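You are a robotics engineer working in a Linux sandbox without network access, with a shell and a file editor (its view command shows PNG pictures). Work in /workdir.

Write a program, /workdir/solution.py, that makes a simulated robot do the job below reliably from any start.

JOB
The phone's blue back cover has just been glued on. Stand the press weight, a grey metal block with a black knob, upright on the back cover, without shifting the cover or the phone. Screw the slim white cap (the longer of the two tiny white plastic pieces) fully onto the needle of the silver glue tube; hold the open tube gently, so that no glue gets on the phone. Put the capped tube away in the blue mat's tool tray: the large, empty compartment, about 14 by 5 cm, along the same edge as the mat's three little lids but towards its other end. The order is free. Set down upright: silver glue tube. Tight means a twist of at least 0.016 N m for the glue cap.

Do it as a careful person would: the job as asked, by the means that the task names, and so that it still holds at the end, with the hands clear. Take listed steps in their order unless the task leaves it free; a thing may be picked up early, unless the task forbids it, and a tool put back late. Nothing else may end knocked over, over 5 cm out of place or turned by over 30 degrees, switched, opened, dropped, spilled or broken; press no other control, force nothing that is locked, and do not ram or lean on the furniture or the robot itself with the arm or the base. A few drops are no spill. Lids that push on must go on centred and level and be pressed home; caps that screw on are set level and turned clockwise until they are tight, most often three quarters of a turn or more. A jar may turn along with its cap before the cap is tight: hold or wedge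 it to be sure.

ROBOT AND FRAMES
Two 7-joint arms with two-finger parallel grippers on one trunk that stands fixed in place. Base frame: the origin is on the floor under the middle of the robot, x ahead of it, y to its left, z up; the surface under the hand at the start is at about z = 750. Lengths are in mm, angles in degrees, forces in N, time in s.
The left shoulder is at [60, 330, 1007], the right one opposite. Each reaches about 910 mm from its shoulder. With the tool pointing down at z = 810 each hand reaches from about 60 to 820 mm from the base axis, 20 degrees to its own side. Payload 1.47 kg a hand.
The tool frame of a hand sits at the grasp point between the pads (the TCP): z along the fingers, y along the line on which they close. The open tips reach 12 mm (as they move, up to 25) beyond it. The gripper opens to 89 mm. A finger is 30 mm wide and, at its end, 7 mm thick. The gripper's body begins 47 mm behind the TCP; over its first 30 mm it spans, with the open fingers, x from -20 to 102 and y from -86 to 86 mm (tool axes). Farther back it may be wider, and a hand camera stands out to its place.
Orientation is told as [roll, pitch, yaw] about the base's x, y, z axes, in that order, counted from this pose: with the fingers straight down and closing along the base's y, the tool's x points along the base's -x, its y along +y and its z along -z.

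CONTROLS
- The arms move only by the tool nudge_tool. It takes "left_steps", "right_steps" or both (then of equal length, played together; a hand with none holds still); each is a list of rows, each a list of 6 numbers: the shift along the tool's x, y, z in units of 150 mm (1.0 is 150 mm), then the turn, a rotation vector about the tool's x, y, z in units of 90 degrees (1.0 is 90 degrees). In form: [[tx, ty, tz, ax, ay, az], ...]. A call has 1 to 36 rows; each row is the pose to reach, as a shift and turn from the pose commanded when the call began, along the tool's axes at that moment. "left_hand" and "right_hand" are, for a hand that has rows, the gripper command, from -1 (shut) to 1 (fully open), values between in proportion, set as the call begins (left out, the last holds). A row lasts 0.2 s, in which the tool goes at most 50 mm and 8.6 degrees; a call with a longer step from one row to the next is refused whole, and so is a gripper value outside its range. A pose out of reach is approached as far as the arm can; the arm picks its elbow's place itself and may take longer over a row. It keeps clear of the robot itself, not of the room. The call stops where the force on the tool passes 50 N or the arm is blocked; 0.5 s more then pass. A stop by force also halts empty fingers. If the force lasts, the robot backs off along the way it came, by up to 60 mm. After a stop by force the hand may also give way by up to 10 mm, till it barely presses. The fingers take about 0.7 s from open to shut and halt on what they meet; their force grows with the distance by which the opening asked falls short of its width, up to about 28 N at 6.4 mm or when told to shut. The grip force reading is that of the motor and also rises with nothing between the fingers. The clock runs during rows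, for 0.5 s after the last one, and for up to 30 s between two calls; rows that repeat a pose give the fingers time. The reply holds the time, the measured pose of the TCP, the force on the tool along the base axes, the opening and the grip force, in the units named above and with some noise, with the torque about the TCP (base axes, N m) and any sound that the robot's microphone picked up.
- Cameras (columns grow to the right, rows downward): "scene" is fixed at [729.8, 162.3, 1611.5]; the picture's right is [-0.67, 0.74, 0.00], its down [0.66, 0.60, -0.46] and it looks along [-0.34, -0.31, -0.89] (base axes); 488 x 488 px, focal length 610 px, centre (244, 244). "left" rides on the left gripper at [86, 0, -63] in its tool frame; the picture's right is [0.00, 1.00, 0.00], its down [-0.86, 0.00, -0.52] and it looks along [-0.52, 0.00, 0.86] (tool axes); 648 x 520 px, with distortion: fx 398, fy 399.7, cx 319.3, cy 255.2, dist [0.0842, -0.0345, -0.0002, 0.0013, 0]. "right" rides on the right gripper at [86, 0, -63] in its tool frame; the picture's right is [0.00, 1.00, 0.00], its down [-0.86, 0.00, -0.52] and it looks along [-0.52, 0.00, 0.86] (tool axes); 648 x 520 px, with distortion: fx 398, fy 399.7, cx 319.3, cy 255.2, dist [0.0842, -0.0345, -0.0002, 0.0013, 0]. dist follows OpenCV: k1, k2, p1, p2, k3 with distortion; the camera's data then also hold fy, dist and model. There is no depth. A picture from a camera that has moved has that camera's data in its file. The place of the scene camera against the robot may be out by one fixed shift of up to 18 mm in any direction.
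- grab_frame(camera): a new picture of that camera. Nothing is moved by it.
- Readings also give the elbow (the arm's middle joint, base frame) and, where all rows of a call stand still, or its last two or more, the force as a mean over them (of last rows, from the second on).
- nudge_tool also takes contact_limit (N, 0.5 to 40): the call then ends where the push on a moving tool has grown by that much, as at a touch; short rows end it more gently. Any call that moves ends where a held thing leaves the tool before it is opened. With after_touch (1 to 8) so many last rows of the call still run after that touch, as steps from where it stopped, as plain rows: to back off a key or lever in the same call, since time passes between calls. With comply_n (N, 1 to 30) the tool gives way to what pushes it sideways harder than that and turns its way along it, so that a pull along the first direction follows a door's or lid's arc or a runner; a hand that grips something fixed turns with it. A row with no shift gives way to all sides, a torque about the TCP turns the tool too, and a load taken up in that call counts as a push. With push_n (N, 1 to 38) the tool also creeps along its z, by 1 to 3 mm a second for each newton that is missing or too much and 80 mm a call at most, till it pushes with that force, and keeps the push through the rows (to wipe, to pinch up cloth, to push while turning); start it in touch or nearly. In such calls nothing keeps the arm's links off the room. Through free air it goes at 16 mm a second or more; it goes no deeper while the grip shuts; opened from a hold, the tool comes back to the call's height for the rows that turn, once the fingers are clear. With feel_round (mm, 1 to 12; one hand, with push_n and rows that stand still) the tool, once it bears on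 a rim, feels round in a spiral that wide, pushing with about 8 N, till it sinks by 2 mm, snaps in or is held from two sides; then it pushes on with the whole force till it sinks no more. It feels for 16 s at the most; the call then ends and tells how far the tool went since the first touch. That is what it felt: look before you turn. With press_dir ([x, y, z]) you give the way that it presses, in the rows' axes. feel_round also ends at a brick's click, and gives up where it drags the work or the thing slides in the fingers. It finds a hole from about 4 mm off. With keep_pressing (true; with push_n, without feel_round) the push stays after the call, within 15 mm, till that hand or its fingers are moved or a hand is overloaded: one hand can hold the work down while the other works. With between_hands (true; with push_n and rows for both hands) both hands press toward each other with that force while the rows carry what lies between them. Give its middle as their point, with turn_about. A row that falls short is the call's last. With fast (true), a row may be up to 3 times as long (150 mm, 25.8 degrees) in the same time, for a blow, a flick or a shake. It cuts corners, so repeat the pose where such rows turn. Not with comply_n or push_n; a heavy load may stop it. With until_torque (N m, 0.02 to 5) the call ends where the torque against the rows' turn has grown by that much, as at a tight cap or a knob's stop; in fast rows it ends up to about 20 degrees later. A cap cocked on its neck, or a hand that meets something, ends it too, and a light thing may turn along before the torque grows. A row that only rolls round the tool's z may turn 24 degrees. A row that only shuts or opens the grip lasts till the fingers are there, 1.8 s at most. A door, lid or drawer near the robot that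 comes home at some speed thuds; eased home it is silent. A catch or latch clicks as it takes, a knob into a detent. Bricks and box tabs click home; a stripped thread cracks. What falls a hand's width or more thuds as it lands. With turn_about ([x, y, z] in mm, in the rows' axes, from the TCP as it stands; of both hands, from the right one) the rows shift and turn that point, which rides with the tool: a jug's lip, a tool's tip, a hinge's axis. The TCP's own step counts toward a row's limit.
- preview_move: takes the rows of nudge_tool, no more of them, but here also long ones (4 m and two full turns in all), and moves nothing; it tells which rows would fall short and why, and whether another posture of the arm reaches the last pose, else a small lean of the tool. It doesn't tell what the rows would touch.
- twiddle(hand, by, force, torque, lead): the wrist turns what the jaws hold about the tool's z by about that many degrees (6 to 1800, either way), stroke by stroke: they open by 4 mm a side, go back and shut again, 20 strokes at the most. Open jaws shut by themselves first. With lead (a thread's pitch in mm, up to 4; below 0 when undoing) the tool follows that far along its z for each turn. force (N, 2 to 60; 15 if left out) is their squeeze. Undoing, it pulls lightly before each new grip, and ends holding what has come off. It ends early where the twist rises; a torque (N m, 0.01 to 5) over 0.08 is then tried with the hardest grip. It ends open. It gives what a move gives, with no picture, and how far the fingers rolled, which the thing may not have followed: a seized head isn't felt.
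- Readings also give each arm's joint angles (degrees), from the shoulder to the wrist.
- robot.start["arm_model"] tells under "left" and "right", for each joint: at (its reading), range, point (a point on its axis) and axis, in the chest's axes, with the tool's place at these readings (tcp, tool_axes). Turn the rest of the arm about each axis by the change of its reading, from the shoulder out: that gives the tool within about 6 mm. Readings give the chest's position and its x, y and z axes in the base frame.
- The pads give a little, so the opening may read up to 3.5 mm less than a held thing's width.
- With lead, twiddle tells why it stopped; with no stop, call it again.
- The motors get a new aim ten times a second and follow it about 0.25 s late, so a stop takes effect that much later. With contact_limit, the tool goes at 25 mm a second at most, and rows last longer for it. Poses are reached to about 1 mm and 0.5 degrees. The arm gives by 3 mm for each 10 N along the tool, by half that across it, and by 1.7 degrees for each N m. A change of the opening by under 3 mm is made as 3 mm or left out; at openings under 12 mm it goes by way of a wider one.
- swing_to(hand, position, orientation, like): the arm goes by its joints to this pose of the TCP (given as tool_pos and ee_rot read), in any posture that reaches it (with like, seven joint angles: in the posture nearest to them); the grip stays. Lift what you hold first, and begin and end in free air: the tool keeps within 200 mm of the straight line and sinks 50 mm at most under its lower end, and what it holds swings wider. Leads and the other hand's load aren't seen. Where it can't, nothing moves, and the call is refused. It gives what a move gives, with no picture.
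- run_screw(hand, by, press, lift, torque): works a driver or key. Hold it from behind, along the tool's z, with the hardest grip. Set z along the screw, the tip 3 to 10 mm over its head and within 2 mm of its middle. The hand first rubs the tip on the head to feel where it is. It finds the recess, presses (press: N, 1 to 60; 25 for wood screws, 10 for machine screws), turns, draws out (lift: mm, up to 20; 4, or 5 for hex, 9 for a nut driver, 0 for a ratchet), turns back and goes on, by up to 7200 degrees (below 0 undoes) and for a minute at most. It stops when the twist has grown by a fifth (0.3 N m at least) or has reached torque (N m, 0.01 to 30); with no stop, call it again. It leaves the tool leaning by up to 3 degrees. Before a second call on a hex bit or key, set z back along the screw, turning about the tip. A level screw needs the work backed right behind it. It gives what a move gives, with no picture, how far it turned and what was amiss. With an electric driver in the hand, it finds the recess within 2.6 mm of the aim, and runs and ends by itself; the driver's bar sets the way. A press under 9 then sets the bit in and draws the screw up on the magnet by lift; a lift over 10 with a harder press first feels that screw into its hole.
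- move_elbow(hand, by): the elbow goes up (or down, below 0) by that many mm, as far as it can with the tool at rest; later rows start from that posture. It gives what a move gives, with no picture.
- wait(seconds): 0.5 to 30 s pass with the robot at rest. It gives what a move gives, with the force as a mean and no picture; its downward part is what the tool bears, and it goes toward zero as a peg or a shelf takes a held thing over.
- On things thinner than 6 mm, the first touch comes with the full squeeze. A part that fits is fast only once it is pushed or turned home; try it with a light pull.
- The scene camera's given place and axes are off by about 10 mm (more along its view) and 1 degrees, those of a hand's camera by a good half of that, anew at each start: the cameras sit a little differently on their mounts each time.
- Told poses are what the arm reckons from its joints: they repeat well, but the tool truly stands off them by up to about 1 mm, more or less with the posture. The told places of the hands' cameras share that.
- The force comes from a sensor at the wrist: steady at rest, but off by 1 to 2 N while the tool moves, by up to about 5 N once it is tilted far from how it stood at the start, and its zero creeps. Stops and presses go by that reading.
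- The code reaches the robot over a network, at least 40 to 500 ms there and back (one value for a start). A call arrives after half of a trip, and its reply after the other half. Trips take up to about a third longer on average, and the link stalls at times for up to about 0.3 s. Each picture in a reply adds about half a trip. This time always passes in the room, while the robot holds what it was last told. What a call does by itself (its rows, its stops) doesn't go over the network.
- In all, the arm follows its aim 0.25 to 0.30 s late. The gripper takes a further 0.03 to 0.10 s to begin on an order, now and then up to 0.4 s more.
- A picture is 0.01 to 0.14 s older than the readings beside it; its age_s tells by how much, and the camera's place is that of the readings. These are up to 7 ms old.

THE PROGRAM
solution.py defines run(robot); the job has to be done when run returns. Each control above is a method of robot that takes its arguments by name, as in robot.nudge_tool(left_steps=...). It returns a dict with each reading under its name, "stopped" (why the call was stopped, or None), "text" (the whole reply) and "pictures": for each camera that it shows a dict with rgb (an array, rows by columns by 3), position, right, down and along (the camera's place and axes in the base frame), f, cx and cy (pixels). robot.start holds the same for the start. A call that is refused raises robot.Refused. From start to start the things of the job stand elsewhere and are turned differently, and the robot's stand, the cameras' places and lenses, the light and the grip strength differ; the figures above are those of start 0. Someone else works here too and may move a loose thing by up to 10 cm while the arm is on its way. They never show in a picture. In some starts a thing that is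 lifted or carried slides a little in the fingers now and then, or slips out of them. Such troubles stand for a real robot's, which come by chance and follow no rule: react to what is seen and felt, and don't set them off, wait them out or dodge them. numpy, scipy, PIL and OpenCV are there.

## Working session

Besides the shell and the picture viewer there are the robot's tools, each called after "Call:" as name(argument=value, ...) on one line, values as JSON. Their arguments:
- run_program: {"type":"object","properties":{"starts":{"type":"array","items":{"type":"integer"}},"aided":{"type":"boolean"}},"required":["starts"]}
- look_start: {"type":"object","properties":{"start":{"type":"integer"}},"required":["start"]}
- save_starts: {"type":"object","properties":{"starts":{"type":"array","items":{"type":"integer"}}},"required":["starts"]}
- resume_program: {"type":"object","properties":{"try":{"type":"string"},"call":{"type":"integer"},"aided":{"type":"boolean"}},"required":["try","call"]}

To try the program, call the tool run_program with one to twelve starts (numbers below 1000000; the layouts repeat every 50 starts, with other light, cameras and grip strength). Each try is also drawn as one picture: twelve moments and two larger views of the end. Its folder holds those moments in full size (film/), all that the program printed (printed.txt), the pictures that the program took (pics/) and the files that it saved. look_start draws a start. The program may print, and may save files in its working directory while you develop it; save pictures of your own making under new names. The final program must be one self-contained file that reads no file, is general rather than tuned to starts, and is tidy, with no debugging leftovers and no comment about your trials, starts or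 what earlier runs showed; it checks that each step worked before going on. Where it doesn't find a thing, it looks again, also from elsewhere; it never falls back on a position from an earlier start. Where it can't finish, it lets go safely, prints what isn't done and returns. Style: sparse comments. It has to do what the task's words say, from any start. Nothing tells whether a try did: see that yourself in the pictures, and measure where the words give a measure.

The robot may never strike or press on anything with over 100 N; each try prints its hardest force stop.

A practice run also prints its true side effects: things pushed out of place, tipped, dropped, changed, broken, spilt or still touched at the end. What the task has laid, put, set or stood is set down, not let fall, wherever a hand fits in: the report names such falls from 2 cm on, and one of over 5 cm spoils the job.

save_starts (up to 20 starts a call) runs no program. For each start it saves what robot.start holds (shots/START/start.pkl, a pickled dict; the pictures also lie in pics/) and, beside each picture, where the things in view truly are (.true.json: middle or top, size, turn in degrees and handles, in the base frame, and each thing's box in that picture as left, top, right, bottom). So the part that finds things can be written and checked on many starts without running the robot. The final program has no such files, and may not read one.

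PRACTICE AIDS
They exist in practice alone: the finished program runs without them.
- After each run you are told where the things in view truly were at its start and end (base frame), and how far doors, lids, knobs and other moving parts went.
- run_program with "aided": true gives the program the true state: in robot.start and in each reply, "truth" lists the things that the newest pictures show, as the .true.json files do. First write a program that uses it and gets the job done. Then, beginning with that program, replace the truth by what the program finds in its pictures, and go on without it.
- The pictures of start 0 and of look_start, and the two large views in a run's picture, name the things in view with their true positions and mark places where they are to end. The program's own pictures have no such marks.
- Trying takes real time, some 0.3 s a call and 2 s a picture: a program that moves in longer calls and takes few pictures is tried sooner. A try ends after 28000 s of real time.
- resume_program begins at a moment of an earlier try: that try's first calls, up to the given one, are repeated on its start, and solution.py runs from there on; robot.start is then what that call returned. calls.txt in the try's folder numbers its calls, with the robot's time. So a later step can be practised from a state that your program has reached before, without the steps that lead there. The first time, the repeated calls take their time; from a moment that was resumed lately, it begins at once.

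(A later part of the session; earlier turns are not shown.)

Call:
run_program(starts=[86,57,63], aided=true)

```text
start 86: the program ran to its end; ended at 644 s after 408 calls; force stops 0; side effects: none; picture: runs/063_start86/film.png
truly, at the start (base frame, mm): press weight middle [765.0, -217.0, 776.0], turned -115.0 degrees; phone back cover middle [534.0, -25.0, 762.0], turned -90.0 degrees; glue tube middle [551.0, -162.0, 766.0], turned 171.0 degrees; mat tool tray top [672.0, -187.0, 753.0], turned -90.0 degrees; screwdriver swivel cap middle [505.0, -336.0, 759.0], turned to 0.0 degrees (shut 0.0, open 360.0); precision screwdriver middle [570.0, -347.0, 757.0], turned 81.0 degrees; glue cap middle [533.0, 89.0, 757.0], turned -175.0 degrees; sensor ribbon middle [512.0, -68.0, 762.0]; opened phone middle [534.0, -25.0, 757.0], turned -83.0 degrees; paste jar lid middle [473.0, 250.0, 769.0], turned -90.0 degrees; battery charger middle [583.0, -547.0, 758.0], turned -90.0 degrees; solder paste jar middle [473.0, 250.0, 760.0], turned -90.0 degrees; stained wipe middle [508.0, 221.0, 754.0], its own corners [[513.0, 189.0, 750.0], [507.0, 182.0, 751.0], [500.0, 189.0, 752.0], [500.0, 198.0, 753.0]], 31% lying open; charger switch middle [556.0, -599.0, 769.0], slid to 0.0 (shut 0.0, open 10.0); silicone repair mat middle [560.0, -81.0, 754.0], turned -90.0 degrees; holder thumb screw middle [596.0, 232.0, 772.0], turned to 0.0 degrees (shut 0.0, open 360.0)
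truly, at the end (base frame, mm): press weight middle [532.0, -25.0, 788.0], turned -85.0 degrees; phone back cover middle [534.0, -24.0, 762.0], turned -90.0 degrees; glue tube middle [671.0, -187.0, 806.0], turned -91.0 degrees; mat tool tray top [673.0, -187.0, 753.0], turned -90.0 degrees; screwdriver swivel cap middle [505.0, -336.0, 759.0], turned to 0.0 degrees (shut 0.0, open 360.0); paste jar lid middle [473.0, 250.0, 769.0], turned -90.0 degrees; solder paste jar middle [473.0, 250.0, 760.0], turned -90.0 degrees; precision screwdriver middle [570.0, -347.0, 757.0], turned 81.0 degrees; stained wipe middle [508.0, 221.0, 754.0], its own corners [[513.0, 189.0, 750.0], [507.0, 182.0, 751.0], [500.0, 189.0, 752.0], [500.0, 198.0, 753.0]], 31% lying open; blue wire middle [411.0, 509.0, 706.0]; orange wire middle [398.0, 501.0, 695.0]; battery charger middle [583.0, -547.0, 758.0], turned -90.0 degrees; charger switch middle [556.0, -599.0, 769.0], slid to 0.0 (shut 0.0, open 10.0); heating plate middle [570.0, 600.0, 775.0], turned -90.0 degrees; glue cap middle [671.0, -187.0, 850.0], turned -1.0 degrees; sprung holder jaw middle [642.0, 222.0, 762.0], slid to -0.0 (shut 0.0, open 24.0)
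truly, parts that move: screwdriver swivel cap turns from 0 (shut) to 360 (open) degrees: 0 at the start, 0 to 0 on the way, 0 at the end; charger switch slides from 0 (shut) to 10 (open) mm: 0 at the start, 0 to 0 on the way, 0 at the end; holder thumb screw turns from 0 (shut) to 360 (open) degrees: 0 at the start, 0 to 0 on the way, 0 at the end; holder backstop slides from 0 (shut) to 20 (open) mm: 0 at the start, 0 to 0 on the way, 0 at the end; stripper switch slides from 0 (shut) to 8 (open) mm: 0 at the start, 0 to 0 on the way, 0 at the end; right mat lid turns from 0 (shut) to 150 (open) degrees: -0 at the start, -0 to -0 on the way, -0 at the end; middle mat lid turns from 0 (shut) to 150 (open) degrees: -0 at the start, -0 to -0 on the way, -0 at the end; left mat lid turns from 0 (shut) to 150 (open) degrees: -0 at the start, -0 to -0 on the way, -0 at the end
stand_tube: the right hand lost what it held
stow: forced
stand_tube: the standing capped tube is not where it was looked for
stow: forced
stow: forced
stow: the right hand lost what it held

start 57: the program ran to its end; ended at 655 s after 344 calls; force stops 0; side effects: none; picture: runs/063_start57/film.png
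truly, at the start (base frame, mm): press weight middle [855.0, -333.0, 776.0], turned -5.0 degrees; phone back cover middle [484.0, -25.0, 762.0], turned -90.0 degrees; glue tube middle [501.0, -162.0, 766.0], turned 171.0 degrees; mat tool tray top [622.0, -187.0, 753.0], turned -90.0 degrees; screwdriver swivel cap middle [455.0, -336.0, 759.0], turned to 0.0 degrees (shut 0.0, open 360.0); glue cap middle [483.0, 89.0, 757.0], turned -175.0 degrees; precision screwdriver middle [520.0, -347.0, 757.0], turned 81.0 degrees; opened phone middle [484.0, -25.0, 757.0], turned -83.0 degrees; sensor ribbon middle [462.0, -68.0, 762.0]; paste jar lid middle [423.0, 250.0, 769.0], turned -90.0 degrees; stained wipe middle [458.0, 221.0, 754.0], its own corners [[463.0, 189.0, 750.0], [457.0, 182.0, 751.0], [450.0, 189.0, 752.0], [450.0, 198.0, 753.0]], 31% lying open; solder paste jar middle [423.0, 250.0, 760.0], turned -90.0 degrees; holder thumb screw middle [546.0, 232.0, 772.0], turned to 0.0 degrees (shut 0.0, open 360.0); metal opening pick middle [585.0, 55.0, 755.0], turned -90.0 degrees; silicone repair mat middle [510.0, -81.0, 754.0], turned -90.0 degrees; dispensing tip middle [593.0, 101.0, 756.0], turned -144.0 degrees
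truly, at the end (base frame, mm): press weight middle [485.0, -27.0, 788.0], turned -84.0 degrees; phone back cover middle [483.0, -25.0, 762.0], turned -90.0 degrees; glue tube middle [623.0, -187.0, 806.0], turned -90.0 degrees; mat tool tray top [623.0, -187.0, 753.0], turned -90.0 degrees; screwdriver swivel cap middle [455.0, -336.0, 759.0], turned to 0.0 degrees (shut 0.0, open 360.0); temperature dial middle [427.0, 534.0, 801.0], turned to 0.0 degrees (shut 0.0, open 240.0); paste jar lid middle [423.0, 250.0, 769.0], turned -90.0 degrees; precision screwdriver middle [520.0, -347.0, 757.0], turned 81.0 degrees; stained wipe middle [458.0, 221.0, 754.0], its own corners [[463.0, 189.0, 750.0], [457.0, 182.0, 751.0], [450.0, 189.0, 752.0], [450.0, 198.0, 753.0]], 31% lying open; battery charger middle [533.0, -547.0, 758.0], turned -90.0 degrees; blue wire middle [361.0, 509.0, 706.0]; glue cap middle [623.0, -187.0, 850.0], turned -1.0 degrees; orange wire middle [348.0, 501.0, 695.0]; charger switch middle [506.0, -599.0, 769.0], slid to 0.0 (shut 0.0, open 10.0); heating plate middle [520.0, 600.0, 775.0], turned -90.0 degrees; glue stripper motor middle [651.0, 316.0, 774.0], turned 22.0 degrees
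truly, parts that move: screwdriver swivel cap turns from 0 (shut) to 360 (open) degrees: 0 at the start, 0 to 0 on the way, 0 at the end; holder thumb screw turns from 0 (shut) to 360 (open) degrees: 0 at the start, 0 to 0 on the way, 0 at the end; temperature dial turns from 0 (shut) to 240 (open) degrees: 0 at the start, 0 to 0 on the way, 0 at the end; stripper switch slides from 0 (shut) to 8 (open) mm: 0 at the start, 0 to 0 on the way, 0 at the end; holder backstop slides from 0 (shut) to 20 (open) mm: 0 at the start, 0 to 0 on the way, 0 at the end; right mat lid turns from 0 (shut) to 150 (open) degrees: -0 at the start, -0 to -0 on the way, -0 at the end; middle mat lid turns from 0 (shut) to 150 (open) degrees: -0 at the start, -0 to -0 on the way, -0 at the end; charger switch slides from 0 (shut) to 10 (open) mm: 0 at the start, 0 to 0 on the way, 0 at the end
place_weight: the right hand lost what it held
stow: forced
stow: forced
stow: forced

start 63: the program ran to its end; ended at 650 s after 381 calls; force stops 0; side effects: none; picture: runs/063_start63/film.png
truly, at the start (base frame, mm): press weight middle [754.0, -25.0, 776.0], turned 96.0 degrees; phone back cover middle [384.0, 25.0, 762.0], turned -90.0 degrees; glue tube middle [401.0, -112.0, 766.0], turned 171.0 degrees; mat tool tray top [522.0, -137.0, 753.0], turned -90.0 degrees; glue cap middle [383.0, 139.0, 757.0], turned -175.0 degrees; dispensing tip middle [493.0, 151.0, 756.0], turned -144.0 degrees; metal opening pick middle [485.0, 105.0, 755.0], turned -90.0 degrees; holder thumb screw middle [446.0, 282.0, 772.0], turned to 0.0 degrees (shut 0.0, open 360.0); left mat lid middle [535.0, 158.0, 759.0], turned to -0.0 degrees (shut 0.0, open 150.0); middle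 mat lid middle [535.0, 116.0, 759.0], turned to -0.0 degrees (shut 0.0, open 150.0); sprung holder jaw middle [492.0, 272.0, 762.0], slid to -0.0 (shut 0.0, open 24.0); holder backstop middle [446.0, 282.0, 760.0], slid to 0.0 (shut 0.0, open 20.0); right mat lid middle [535.0, 74.0, 759.0], turned to -0.0 degrees (shut 0.0, open 150.0); circuit board holder middle [489.0, 275.0, 760.0], turned -102.0 degrees; stained wipe middle [358.0, 271.0, 754.0], its own corners [[363.0, 239.0, 750.0], [357.0, 232.0, 751.0], [350.0, 239.0, 752.0], [350.0, 248.0, 753.0]], 31% lying open; opened phone middle [384.0, 25.0, 757.0], turned -83.0 degrees
truly, at the end (base frame, mm): press weight middle [386.0, 28.0, 788.0], turned 94.0 degrees; phone back cover middle [383.0, 25.0, 762.0], turned -90.0 degrees; glue tube middle [523.0, -137.0, 806.0], turned -90.0 degrees; mat tool tray top [523.0, -137.0, 753.0], turned -90.0 degrees; paste jar lid middle [323.0, 300.0, 769.0], turned -90.0 degrees; precision screwdriver middle [420.0, -297.0, 757.0], turned 81.0 degrees; screwdriver swivel cap middle [355.0, -286.0, 759.0], turned to 0.0 degrees (shut 0.0, open 360.0); solder paste jar middle [323.0, 300.0, 760.0], turned -90.0 degrees; stained wipe middle [358.0, 271.0, 754.0], its own corners [[363.0, 239.0, 750.0], [357.0, 232.0, 751.0], [350.0, 239.0, 752.0], [350.0, 248.0, 753.0]], 31% lying open; battery charger middle [433.0, -497.0, 758.0], turned -90.0 degrees; glue stripper motor middle [551.0, 366.0, 774.0], turned 22.0 degrees; sprung holder jaw middle [492.0, 272.0, 762.0], slid to -0.0 (shut 0.0, open 24.0); circuit board holder middle [489.0, 275.0, 760.0], turned -102.0 degrees; charger switch middle [406.0, -549.0, 769.0], slid to 0.0 (shut 0.0, open 10.0); holder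 side jaw middle [543.0, 275.0, 762.0], slid to 0.0 (shut 0.0, open 16.0); stripper rod middle [578.0, 299.0, 773.0], turned to 0.0 degrees (shut 0.0, open 360.0)
truly, parts that move: holder thumb screw turns from 0 (shut) to 360 (open) degrees: 0 at the start, 0 to 0 on the way, 0 at the end; left mat lid turns from 0 (shut) to 150 (open) degrees: -0 at the start, -0 to -0 on the way, -0 at the end; middle mat lid turns from 0 (shut) to 150 (open) degrees: -0 at the start, -0 to -0 on the way, -0 at the end; sprung holder jaw slides from 0 (shut) to 24 (open) mm: -0 at the start, -0 to -0 on the way, -0 at the end; holder backstop slides from 0 (shut) to 20 (open) mm: 0 at the start, 0 to 0 on the way, 0 at the end; right mat lid turns from 0 (shut) to 150 (open) degrees: -0 at the start, -0 to -0 on the way, -0 at the end; stripper switch slides from 0 (shut) to 8 (open) mm: 0 at the start, 0 to 0 on the way, 0 at the end; temperature dial turns from 0 (shut) to 240 (open) degrees: 0 at the start, 0 to 0 on the way, 0 at the end
stow: forced
stow: forced
stow: forced
```

```bash
cd /workdir && python3 dev/sm.py 063
```

```text
57: find_ {[501, -162, 766] y171 t90} stand <51 (20, 0, -12)> t(-0.2|t1) cap_t tight R360 place <259 the right hand lost what it held> place stow <338 drop 0.1> <338 forced> find_ {[487, -274, 762] y161 t78} stand <364 (10, 0, 5)> find_ {[488, -186, 761] y1 t79} stand <415 (20, 0, -12)> t(-11.8|t12) t(0.2|t1) stow <468 drop 0.3> <468 forced> find_ {[528, -219, 806] y-35 t1} stow <504 drop 0.2> <504 forced> find_ {[589, -173, 764] y-47 t76} stand <527 (10, 0, 5)> find_ {[490, -180, 761] y-1 t79} stand <570 (20, 0, -12)> t(-10.6|t11) t(0.6|t0) stow z873.4 
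    655 END [485, -27, 788] y-84 t1 [483, -25, 762] y-90 t1 [623, -187, 806] y-90 t0 [623, -187, 850] y-1 t0
63: find_ {[401, -112, 766] y171 t90} stand <47 (20, 0, -12)> <58 the right hand lost what it held> t(-0.2|t0) cap_t tight R360 place stow <279 drop 0.1> <279 forced> find_ {[419, -223, 761] y135 t79} stand <302 (10, 0, 5)> find_ {[446, -131, 761] y-1 t79} stand <353 (20, 0, -12)> t(-10.6|t12) t(1.|t1) stow <405 drop 0.3> <405 forced> find_ {[440, -110, 762] y37 t82} stand <426 (10, 0, 5)> find_ {[448, -130, 761] y0 t79} stand <461 (20, 0, -12)> t(-11.|t12) t(0.6|t0) stow <513 drop 0.2> <513 forced> find_ {[479, -126, 765] y-27 t75} stand <534 (10, 0, 5)> find_ {[446, -128, 761] y-4 t79} stand <572 (20, 0, -12)> t(-10.2|t12) t(-0.2|t1) stow z872.9 
    650 END [386, 28, 788] y94 t1 [383, 25, 762] y-90 t1 [523, -137, 806] y-90 t0 [523, -137, 850] y-1 t0
86: find_ {[551, -162, 766] y171 t90} stand <46 (20, 0, -12)> <53 the right hand lost what it held> find_ {[517, -175, 766] y-177 t90} stand <72 (20, 0, -12)> t(-0.6|t1) cap_t tight R359 R539 place stow <282 drop 0.1> <282 forced> find_ {[520, -276, 761] y160 t79} stand <304 (10, 0, 5)> find_ {[517, -181, 761] y0 t79} stand <351 (20, 0, -12)> t(-12.2|t12) t(-12.6|t13) t(1.|t1) <383 the standing capped tube is not where it was looked for> find_ {[515, -193, 761] y1 t79} stand <404 (20, 0, -12)> t(-10.2|t12) t(1.8|t0) stow <451 drop 0.3> <451 forced> find_ {[572, -224, 806] y-34 t1} stow <478 drop 0.2> <478 forced> find_ {[596, -220, 806] y-48 t0} stow <509 the right hand lost what it held> find_ {[710, -196, 763] y-92 t77} stand <528 (10, 0, 5)> find_ {[515, -183, 761] y1 t79} stand <570 (20, 0, -12)> t(-12.2|t12) t(1.4|t1) stow z873. 
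    644 END [532, -25, 788] y-85 t1 [534, -24, 762] y-90 t1 [671, -187, 806] y-91 t0 [671, -187, 850] y-1 t0
```

```bash
cd /workdir && cat dev/build.sh && wc -l src/*.py && cat src/a_core.py
```

```text
cd /workdir; cat src/a_core.py src/b_vision.py src/c_job.py > final.py
if [ "$1" = final ]; then cp final.py solution.py; else cat final.py dev/harness.py > solution.py; for f in "$@"; do echo "FORCE.append('$f')" >> solution.py; done; fi; python3 -m py_compile solution.py && wc -l solution.py
  312 src/a_core.py
  164 src/b_vision.py
  397 src/c_job.py
  873 total
"""Caps the glue tube, stands it in the mat's tool tray and stands the press weight on the phone's back cover."""
from collections import Counter, namedtuple
from contextlib import suppress

import cv2
import numpy as np
from scipy.ndimage import map_coordinates
from scipy.optimize import least_squares
from scipy.spatial.transform import Rotation

TABLE_Z, MAT_Z, COVER_Z, CLEAR_Z = 750.0, 753.0, 763.0, 975.0
UP = np.array([0.0, 0.0, 1.0])
OPEN = 88.8
FINGER_TIP, FINGER_HALF_WIDTH = 24.0, 15.0
HAND_BOXES = np.array([[[-15, -30, -47], [15, 30, 24]], [[-22, -86, -85], [45, 86, -47]],
                       [[45, -45, -100], [105, 45, -47]], [[-50, -50, -330], [50, 50, -85]]])
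CAMERA_PLACE = np.array([86.0, 0.0, -63.3])
CAMERA_AXES = np.array([[0, 1, 0], [-0.856, 0, -0.517], [-0.517, 0, 0.856]]).T

Spot = namedtuple("Spot", "name place angle score")


class Trouble(Exception):
    """A step did not work out."""


def require(condition, complaint):
    if not condition:
        raise Trouble(complaint)


def direction(angle):
    return np.array([np.cos(np.radians(angle)), np.sin(np.radians(angle)), 0.0])


def bearing(vector):
    return np.degrees(np.arctan2(vector[1], vector[0]))


def wrap(angle, period=360.0):
    return (angle + period / 2) % period - period / 2


def at_height(point, z):
    return np.array([point[0], point[1], z], float)


def gap(a, b):
    return float(np.hypot(a[0] - b[0], a[1] - b[1]))


def tool_axes(roll, pitch, yaw):
    return Rotation.from_euler("xyz", [roll, pitch, yaw], degrees=True).as_matrix() @ np.diag([-1.0, 1.0, -1.0])


def attitude(heading, lean):
    """Tool axes with the camera towards `heading` and the fingers leaning that way by `lean`."""
    return tool_axes(0, lean, heading - 180)


def fingers_below(lean):
    """How far the fingers' lowest corner lies under the TCP."""
    return FINGER_TIP * np.cos(np.radians(lean)) + FINGER_HALF_WIDTH * abs(np.sin(np.radians(lean)))


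def clearance(poses, points):
    """The least distance between the points and the hand in these poses."""
    local = np.array([(points - place) @ axes for place, axes in poses])[..., None, :]
    return np.linalg.norm(local - local.clip(HAND_BOXES[:, 0], HAND_BOXES[:, 1]), axis=-1).min()


def ease(count):
    return (1 - np.cos(np.pi * np.arange(1, count + 1) / count)) / 2


class View:
    """A picture with the pose and lens of its camera."""

    def __init__(self, picture, origin=None, axes=None):
        self.rgb = np.asarray(picture["rgb"])
        self.origin = np.array(picture["position"], float) if origin is None else origin
        self.axes = np.array([picture[k] for k in ("right", "down", "along")]).T if axes is None else axes
        self.focal = np.array([picture["f"], picture.get("fy", picture["f"])])
        self.centre = np.array([picture["cx"], picture["cy"]])
        self.dist = picture.get("dist", [0.0] * 5)
        self.features = {}

    def project(self, points):
        local = (points - self.origin) @ self.axes
        x, y = np.moveaxis(local[..., :2] / np.maximum(local[..., 2:], 1.0), -1, 0)
        k1, k2, p1, p2, k3 = self.dist
        r2 = np.minimum(x * x + y * y, 1.5)
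        scale = 1 + r2 * (k1 + r2 * (k2 + r2 * k3))
        bent = [x * scale + 2 * p1 * x * y + p2 * (r2 + 2 * x * x), y * scale + p1 * (r2 + 2 * y * y) + 2 * p2 * x * y]
        return np.stack(bent, -1) * self.focal + self.centre


# Outline of a fully open finger in the tool frame: tip, back, pad's end, pad's far edge.
FINGER_EDGES = np.array([[[15.2, 47.0, 9.8], [15.2, 50.1, 9.8]], [[15.2, 51.5, 7.8], [15.2, 51.5, -6.2]],
                         [[-11, 44.3, 10.5], [10, 44.3, 10.5]], [[-14.7, 44.3, 6.5], [-14.7, 44.3, -19.5]]])


def fit_mount(picture):
    """The hand camera's true place and axes in the tool frame, from how the open fingers appear."""
    def mount(error):
        return CAMERA_PLACE + error[:3], CAMERA_AXES @ Rotation.from_rotvec(error[3:], degrees=True).as_matrix()

    nominal = View(picture, CAMERA_PLACE, CAMERA_AXES)
    edges = np.concatenate([FINGER_EDGES, FINGER_EDGES * [1, -1, 1]])
    points = np.linspace(edges[:, 0], edges[:, 1], 10, axis=1).reshape(-1, 3)
    ends = nominal.project(edges)
    normals = (ends[:, 1] - ends[:, 0])[:, ::-1] * [1, -1]
    inside = nominal.project(np.array([[0, 47, -8.0]] * 4 + [[0, -47, -8.0]] * 4))
    normals *= (np.sign(((ends[:, 0] - inside) * normals).sum(1)) / np.linalg.norm(normals, axis=1))[:, None]
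    normals = np.repeat(normals, 10, axis=0)
    light = cv2.GaussianBlur(nominal.rgb.max(2).astype(np.float32), (0, 0), 0.7)

    def sample(pixels, order):
        return map_coordinates(light, [pixels[..., 1], pixels[..., 0]], order=order, mode="nearest", prefilter=False)

    shifts = np.stack(np.meshgrid(*[np.arange(-21, 22, 1.5)] * 3), -1).reshape(-1, 3)
    pixels = nominal.project(points - shifts[:, None])
    contrast = np.log((sample(pixels + 3.5 * normals, 0) + 15) / (sample(pixels - 3.5 * normals, 0) + 15))
    error = np.r_[shifts[contrast.clip(-0.3, 0.5).mean(1).argmax()], 0, 0, 0]
    for reach in (6, 3):
        steps = np.arange(-reach, reach, 0.1)
        pixels = View(picture, *mount(error)).project(points)
        slope = np.gradient(sample(pixels[:, None] + normals[:, None] * steps[:, None], 3), axis=1)
        seen, clear = pixels + normals * steps[slope.argmax(1)][:, None], slope.max(1) > 0.5

        def misfit(trial):
            off = ((View(picture, *mount(trial)).project(points) - seen) * normals).sum(1)
            return np.r_[off * clear / 0.5, trial[3:] / 0.3]

        fit = least_squares(misfit, error, loss="cauchy")
        error = fit.x
    return mount(error) if (clear & (abs(fit.fun[:-3]) < 2)).mean() > 0.55 else None


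class Hand:
    """One arm, moved by place, heading and lean from its measured pose."""

    def __init__(self, robot, side, readings):
        self.robot, self.side, self.readings = robot, side, readings
        self.sign = 1 if side == "left" else -1
        self.shoulder = np.array([60.0, 330.0 * self.sign, 1007.0])
        self.home = np.array([400.0, 380.0 * self.sign, 1000.0])
        self.mount = None

    def reading(self, name):
        return np.array(self.readings[f"{self.side}_{name}"], float)

    place = property(lambda self: self.reading("tool_pos"))
    axes = property(lambda self: tool_axes(*self.reading("ee_rot")))
    width = property(lambda self: float(self.reading("width")))
    squeeze = property(lambda self: float(self.reading("finger_force")))
    holds = property(lambda self: self.width > 3 and self.squeeze > 1.2)

    @property
    def heading(self):
        return self.unwrap(bearing(self.axes[:, 1]) + 90, self.place)

    @property
    def lean(self):
        return np.degrees(np.arctan2(self.axes[:, 2] @ direction(self.heading), -self.axes[2, 2]))

    def outward(self, place):
        return bearing(place - self.shoulder)

    def unwrap(self, heading, place):
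        """The same heading, counted from the middle of the wrist's range."""
        return self.outward(place) + wrap(heading - self.outward(place))

    def call(self, control, **arguments):
        try:
            reply = getattr(self.robot, control)(**arguments)
        except self.robot.Refused as refusal:
            raise Trouble(f"{control} was refused: {refusal}") from refusal
        self.readings.update(reply)
        return reply

    def send(self, rows, grip=None, **options):
        """Plays rows; returns why they were stopped, or None."""
        options[f"{self.side}_steps"] = np.array(rows, float).tolist()
        if grip is not None:
            options[f"{self.side}_hand"] = float(np.clip(2 * grip / OPEN - 1, -1, 1))
        reply = self.call("nudge_tool", **options)
        if "out of reach" in reply["text"]:
            # Makes the pose that was reached the commanded one again.
            self.call("swing_to", hand=self.side, position=(self.place + 5 * UP).tolist(),
                      orientation=self.reading("ee_rot").tolist(), like=self.reading("joint angles").tolist())
            raise Trouble(f"a pose is out of the {self.side} arm's reach")
        require("left the tool" not in (reply["stopped"] or ""), f"the {self.side} hand lost what it held")
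        return reply["stopped"]

    def rows(self, poses):
        place, axes = self.place, self.axes
        return [np.r_[axes.T @ (p - place) / 150, Rotation.from_matrix(axes.T @ a).as_rotvec(degrees=True) / 90]
                for p, a in poses]

    def reaches(self, poses):
        rows = np.array(self.rows(poses[::-1][::len(poses) // 30 + 1][::-1])).tolist()
        return "fall short" not in self.call("preview_move", **{f"{self.side}_steps": rows})["text"]

    def follow(self, poses, grip=None):
        for first in range(0, len(poses), 23):
            stopped = self.send(self.rows(poses[first:first + 23]), grip)
            require(not stopped, f"the {self.side} hand was stopped: {stopped}")

    def path(self, *stations, step=40.0):
        """Poses along straight legs through stations of place, heading and lean; None keeps the last value."""
        start, poses = np.r_[self.place, self.heading, self.lean], []
        for place, heading, lean in stations:
            end = np.r_[place, start[3] if heading is None else self.unwrap(heading, place), start[4] if lean is None else lean]
            change = end - start
            count = int(1.6 * max(np.linalg.norm(change[:3]) / step, np.linalg.norm(change[3:]) / 7.5)) + 1
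            poses += [(pose[:3], attitude(*pose[3:])) for pose in start + change * ease(count)[:, None]]
            start = end
        return poses

    def move(self, place, heading=None, lean=None, grip=None, step=40.0):
        self.follow(self.path((place, heading, lean), step=step), grip)

    def settle(self, place, heading=None, lean=None):
        for _ in range(4):
            self.move(place, heading, lean, step=10)
            if gap(self.place, place) < 0.4:
                return

    def rise(self):
        if self.place[2] < CLEAR_Z - 30:
            self.follow([(self.place + share * (CLEAR_Z - self.place[2]) * UP, self.axes) for share in ease(9)])

    def swing(self, place, heading, lean):
        """Goes by the joints, into a posture with room for the wrist."""
        outward = self.outward(place)
        self.call("swing_to", hand=self.side, position=place.tolist(), orientation=[0.0, float(lean), float(wrap(heading - 180))],
                  like=[float(a) for a in (-self.sign * outward, 20, 0, 100, 0, 70, self.sign * wrap(heading - outward))])

    def travel(self, place, heading, lean, grip=OPEN):
        """Takes the empty hand up, across and down; by way of its home if there is no direct way."""
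        above = at_height(place, max(place[2], CLEAR_Z))
        self.rise()
        try:
            self.swing(above, heading, lean)
        except Trouble:
            self.swing(self.home, -90 * self.sign, 0)
            self.swing(above, heading, lean)
        self.move(place, heading, lean, grip)

    def feel(self, place, limit, step=4.0):
        """Goes straight to a place; returns True if it is stopped by a touch, twice at the same spot."""
        for again in range(5):
            start = self.place
            count = min(int(np.linalg.norm(place - start) / step) + 1, 36)
            poses = [(p, self.axes) for p in np.linspace(start, place, count + 1)[1:]]
            if not self.send(self.rows(poses), contact_limit=limit):
                return False
            if again and np.linalg.norm(self.place - start) < 1.5:
                break
        return True

    def roll(self, angle, step=23.0, pause=0, **options):
        """Turns about the tool's z: clockwise, seen from above, for a positive angle."""
        turns = np.r_[np.zeros(pause), np.linspace(0, angle, int(abs(angle) / step) + 2)[1:]]
        return self.send([[0, 0, 0, 0, 0, turn / 90] for turn in turns], **options)

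    def grip(self, width, rows=2):
        # Pads that barely touch can be told as a lost hold; the callers check the grip themselves.
        with suppress(Trouble):
            self.send(np.zeros((rows, 6)), width)

    def release_cap(self):
        """Opens only a little at first, so that the fingers catch the standing tube if it rocks."""
        self.grip(13, 8)
        self.grip(26)

    def let_go(self):
        """Sets down what it still holds, and withdraws."""
        if self.holds:
            with suppress(Trouble):
                self.move(self.place + 8 * UP, step=8)
                self.feel(self.place - 140 * UP, 1.5)
        if self.place[2] < CLEAR_Z - 30:
            self.grip(self.width + 18)
            self.rise()

    def picture(self):
        return self.call("grab_frame", camera=self.side)["pictures"][self.side]

    def look(self):
        return View(self.picture(), self.place + self.axes @ self.mount[0], self.axes @ self.mount[1])

    def look_at(self, point, distance, heading=None, lean=None):
        heading = self.outward(point) if heading is None else heading
        lean = np.clip((gap(self.shoulder, point) - 260) / 14, 15, 45) if lean is None else lean
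        self.travel(point - attitude(heading, lean) @ (CAMERA_PLACE + distance * CAMERA_AXES[:, 2]), heading, lean)
        return self.look()

    def park(self):
        if np.linalg.norm(self.place - self.home) > 10:
            self.travel(self.home, -90 * self.sign, 0)

    def calibrate(self, backdrop):
        """Finds how the camera sits on the hand, with the fingers seen against a bright backdrop."""
        for shift in ([0, 0, -30], [-40, 30, 0], [30, -40, -50], [70, 0, 0]):
            with suppress(Trouble):
                self.travel(at_height(backdrop, CLEAR_Z) + shift, 0, 50)
                self.mount = fit_mount(self.picture())
            if self.mount:
                return
        raise Trouble(f"the {self.side} camera does not show the fingers clearly")
```

```bash
cd /workdir && cat src/b_vision.py
```

```text
MAT_SIZE, COVER_SIZE, TRAY_SIZE = np.array([460.0, 300.0]), np.array([155.0, 72.0]), np.array([136.0, 45.0])
TUBE_LENGTH, TUBE_RADIUS, NOZZLE_Z, CAP_SEAT = 106.0, 13.2, 91.0, 86.0
TAIL_STATION, TAIL_RADIUS = -47.5, 5.3
CAP_LENGTH, CAP_RADIUS, THREAD = 26.0, 4.3, 540.0
KNOB_Z = 46.0


def rod(*rings):
    """A convex solid along x, from rings of station, half width and, if it differs, half thickness."""
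    turn = np.radians(np.arange(0, 360, 15))
    return np.concatenate([np.c_[np.full(turn.size, r[0]), r[1] * np.cos(turn), r[-1] * np.sin(turn)] for r in rings])


def block(length, width, bottom, top):
    return np.array([[x * length / 2, y * width / 2, z] for x in (-1, 1) for y in (-1, 1) for z in (bottom, top)])


def lying(solids, radius=TUBE_RADIUS):
    return [solid + radius * UP for solid in solids]


def standing(solids, foot=-TUBE_LENGTH / 2):
    return [solid[:, [1, 2, 0]] - foot * UP for solid in solids]


# The tube's back is flat: its rolled tail lies 8 mm off the needle's axis.
TAIL = rod((-21, TAIL_RADIUS), (21, TAIL_RADIUS))[:, [1, 0, 2]] + [TAIL_STATION, 0, -8]
BODY = [np.r_[rod((-42, 20, 2)) - 8 * UP, rod((25, 13.4))], TAIL]
SHOULDER = [rod((25, 13.4), (30, 4.5))]
NOZZLE = [rod((31, 3.6), (38, 3.4), (45, 1.3))]
CAP = [rod((-13, 3.2), (-12, 3.9), (8, 4.1)), rod((5, 4.0), (10, 4.9), (13, 4.9))]
FITTED_CAP = [solid * [-1, 1, 1] + [46, 0, 0] for solid in CAP]
KNOB = standing([rod((40, 12.2), (48, 12.2), (52, 9))], 0)

# A cue is a colour feature, the solids that stand out in it, and the width of the rim they are compared with.
Model = namedtuple("Model", "cues cell period least")
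MODELS = {
    "mat": Model([("blue", [block(*MAT_SIZE, 0, 0)], 30)], 8.0, 180, 0.5),
    "cover": Model([("not blue", [block(158, 76, -3, 0)], 12)], 4.0, 180, 0.6),
    "weight": Model([("grey", [block(80, 48, 0, 24)] + KNOB, 8), ("dark", KNOB, 7)], 2.5, 180, 0.58),
    "cap": Model([("pale", lying(CAP + [rod((13, 0.2), (21, 0.2))], CAP_RADIUS), 4)], 1.2, 360, 0.8),
    "mouth": Model([("pale", [rod((-10, 4), (-7, 4.1), (-3, 4.9), (0, 4.9))], 3)], 0.8, 360, 0.5),
    "nozzle": Model([("purple", [NOZZLE[0] - [38, 0, 0]], 3.5)], 0.8, 360, 0.5),
    "lying open tube": Model([("pale", lying(BODY + SHOULDER), 7), ("purple", lying(NOZZLE), 5)], 2.0, 360, 0.55),
    "lying capped tube": Model([("pale", lying(BODY + SHOULDER), 7), ("pale", lying(FITTED_CAP), 4)], 2.0, 360, 0.6),
    "standing open tube": Model([("metal", standing(BODY), 6), ("pale", standing(SHOULDER), 4),
                                 ("purple", standing(NOZZLE), 4)], 1.5, 360, 0.56),
    "standing capped tube": Model([("metal", standing(BODY), 6), ("pale", standing(SHOULDER + FITTED_CAP), 4),
                                   ("light", standing(FITTED_CAP), 4)], 1.5, 360, 0.55),
}
LYING = ["lying open tube", "lying capped tube"]
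STANDING = ["standing open tube", "standing capped tube"]


def feature(view, name):
    red, green, blue = np.moveaxis(view.rgb.astype(np.float32), -1, 0)
    low, high = view.rgb.min(2).astype(np.float32), view.rgb.max(2).astype(np.float32)
    tint = np.maximum(np.minimum(green, blue) - red, 0)
    return {"pale": lambda: low / (high + 60),
            "grey": lambda: np.maximum((low + 10) / (high + 10), 0.45),
            "metal": lambda: np.minimum(3 * low / (high + 60), 0.6) * np.clip(5 * (blue + 5) / (red + 5) - 3, 0, 1),
            "light": lambda: low / 255,
            "dark": lambda: -np.log(high + 20) / 2,
            "purple": lambda: np.clip(2 * (np.minimum(red, blue) - green) / (high + 20), 0, 0.5),
            "blue": lambda: np.minimum(tint / (high + 20), 0.5),
            "not blue": lambda: -tint / 200}[name]()


def flatten(view, name, centre, frame, half, cell):
    """A feature of the picture, laid onto the plane through `centre` that the frame's x and y span."""
    if name not in view.features:
        view.features[name] = feature(view, name)
    blur = 0.4 * cell * view.focal[0] / np.linalg.norm(centre - view.origin)
    steps = np.arange(-half, half + 1) * cell
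    pixels = view.project(centre + steps[None, :, None] * frame[:, 0] + steps[:, None, None] * frame[:, 1])
    return cv2.remap(cv2.GaussianBlur(view.features[name], (0, 0), blur), pixels.astype(np.float32), None,
                     cv2.INTER_LINEAR, borderMode=cv2.BORDER_REPLICATE)


def compare(view, cue, place, frame, angles, span, cell):
    """How well one cue fits, for each angle and each shift of up to `span` cells."""
    name, solids, rim = cue
    level = np.mean([np.concatenate(solids)[:, 2].min(), np.concatenate(solids)[:, 2].max()])
    eye = frame.T @ (view.origin - place)
    drop = max(eye[2] - level, 1.0)
    outlines = []
    for angle in angles:
        turned = [solid @ Rotation.from_euler("z", angle, degrees=True).as_matrix().T - eye for solid in solids]
        outlines.append([(eye + rays * drop / np.maximum(-rays[:, 2:], drop / 2))[:, :2] / cell for rays in turned])
    half = int(max(abs(points).max() for outline in outlines for points in outline) + rim / cell) + 2
    seen = flatten(view, name, place + level * frame[:, 2], frame, half + span, cell)
    scores = []
    for outline in outlines:
        drawn = np.zeros((2 * half + 1,) * 2, np.uint8)
        for points in outline:
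            cv2.fillConvexPoly(drawn, cv2.convexHull(np.round((points + half) * 16).astype(np.int32)), 255, cv2.LINE_AA, 4)
        mask = (cv2.distanceTransform((drawn < 128).astype(np.uint8), cv2.DIST_L2, 3) <= rim / cell).astype(np.float32)
        shape = (drawn - np.float32(drawn[mask > 0].mean())) * mask
        product, total, power = (cv2.matchTemplate(a, b, cv2.TM_CCORR) for a, b in ((seen, shape), (seen, mask), (seen**2, mask)))
        spread = np.maximum(power - total**2 / mask.sum(), 0) + mask.sum() * 0.04**2
        scores.append(product / np.sqrt(spread * (shape**2).sum()))
    return np.array(scores)


def best_fits(view, name, place, frame, angles, reach, cell, count=1):
    span = int(np.ceil(reach / cell))
    scores = np.mean([compare(view, cue, place, frame, angles, span, cell) for cue in MODELS[name].cues], 0)
    for _ in range(count):
        turn, row, column = np.unravel_index(scores.argmax(), scores.shape)
        yield Spot(name, place + frame[:, :2] @ [column - span, row - span] * cell, angles[turn], float(scores.max()))
        scores[:, max(row - 8, 0):row + 9, max(column - 8, 0):column + 9] = -1


def fit(view, name, near, reach, angle=None, frame=np.eye(3)):
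    """The best pose of a model within reach of a place, on the plane through it, coarse to fine."""
    model = MODELS[name]
    angles = np.arange(0.0, model.period, 10) if angle is None else angle + np.arange(-10.0, 11, 10)
    spots = best_fits(view, name, near, frame, angles, reach, model.cell, 4 if reach > 20 * model.cell else 1)
    for cell, turns in ((model.cell / 2, np.arange(-9, 10, 3)), (model.cell / 5, np.arange(-3, 4))):
        spots = [best(next(best_fits(view, name, s.place, frame, s.angle + turns, 6 * cell, cell)) for s in spots)]
    return spots[0]


def best(spots):
    return max(spots, key=lambda spot: spot.score)


def trusted(spot, share=1.0):
    require(spot.score >= share * MODELS[spot.name].least, f"the {spot.name} is not where it was looked for")
    return spot


def sight(view, name, near, reach, angle):
    """A point on the ray to an upright part, found on the vertical plane that faces the camera."""
    towards = direction(bearing(view.origin - near))
    return trusted(fit(view, name, near, reach, angle, np.array([np.cross(UP, towards), UP, towards]).T)).place


def crossing(views, points):
    """Where, seen from above, the rays from two cameras to these points cross."""
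    normals = np.array([direction(bearing(point - view.origin) + 90) for view, point in zip(views, points)])
    return at_height(np.linalg.solve(normals[:, :2], (normals * points).sum(1)), points[0][2])


def held_tube(view, name, pinch, height, heading):
    """How far the top of a tube, pinched at this height, leans along `heading`, and which way its tail runs."""
    def trial(tilt, angle, slide, cell):
        frame = Rotation.from_rotvec(tilt * direction(heading + 90), degrees=True).as_matrix()
        return next(best_fits(view, name, pinch - frame @ UP * (height + slide), frame, [angle], 5, cell))

    rough = [(tilt, heading + side) for tilt in np.arange(-24.0, 25, 2) for side in (-90, 90)]
    tilt, angle = max(rough, key=lambda pose: trial(*pose, 0, 0.8).score)
    fine = [(tilt + more, angle, slide) for more in np.arange(-2.4, 2.5, 0.4) for slide in (-4, 0, 4, 8, 12)]
    tilt, angle, _ = max(fine, key=lambda pose: trial(*pose, 0.35).score)
    return tilt - 0.6, angle


def tray_side(view, mat):
    """The mat's angle, such that the edge with the compartments lies to the left of its direction."""
    frame = Rotation.from_euler("z", mat.angle, degrees=True).as_matrix()
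    edges = np.hypot(*np.gradient(flatten(view, "dark", mat.place, frame, 140, 1.0)))
    return wrap(mat.angle + 180 * (edges[:60].mean() > edges[-60:].mean()))
```

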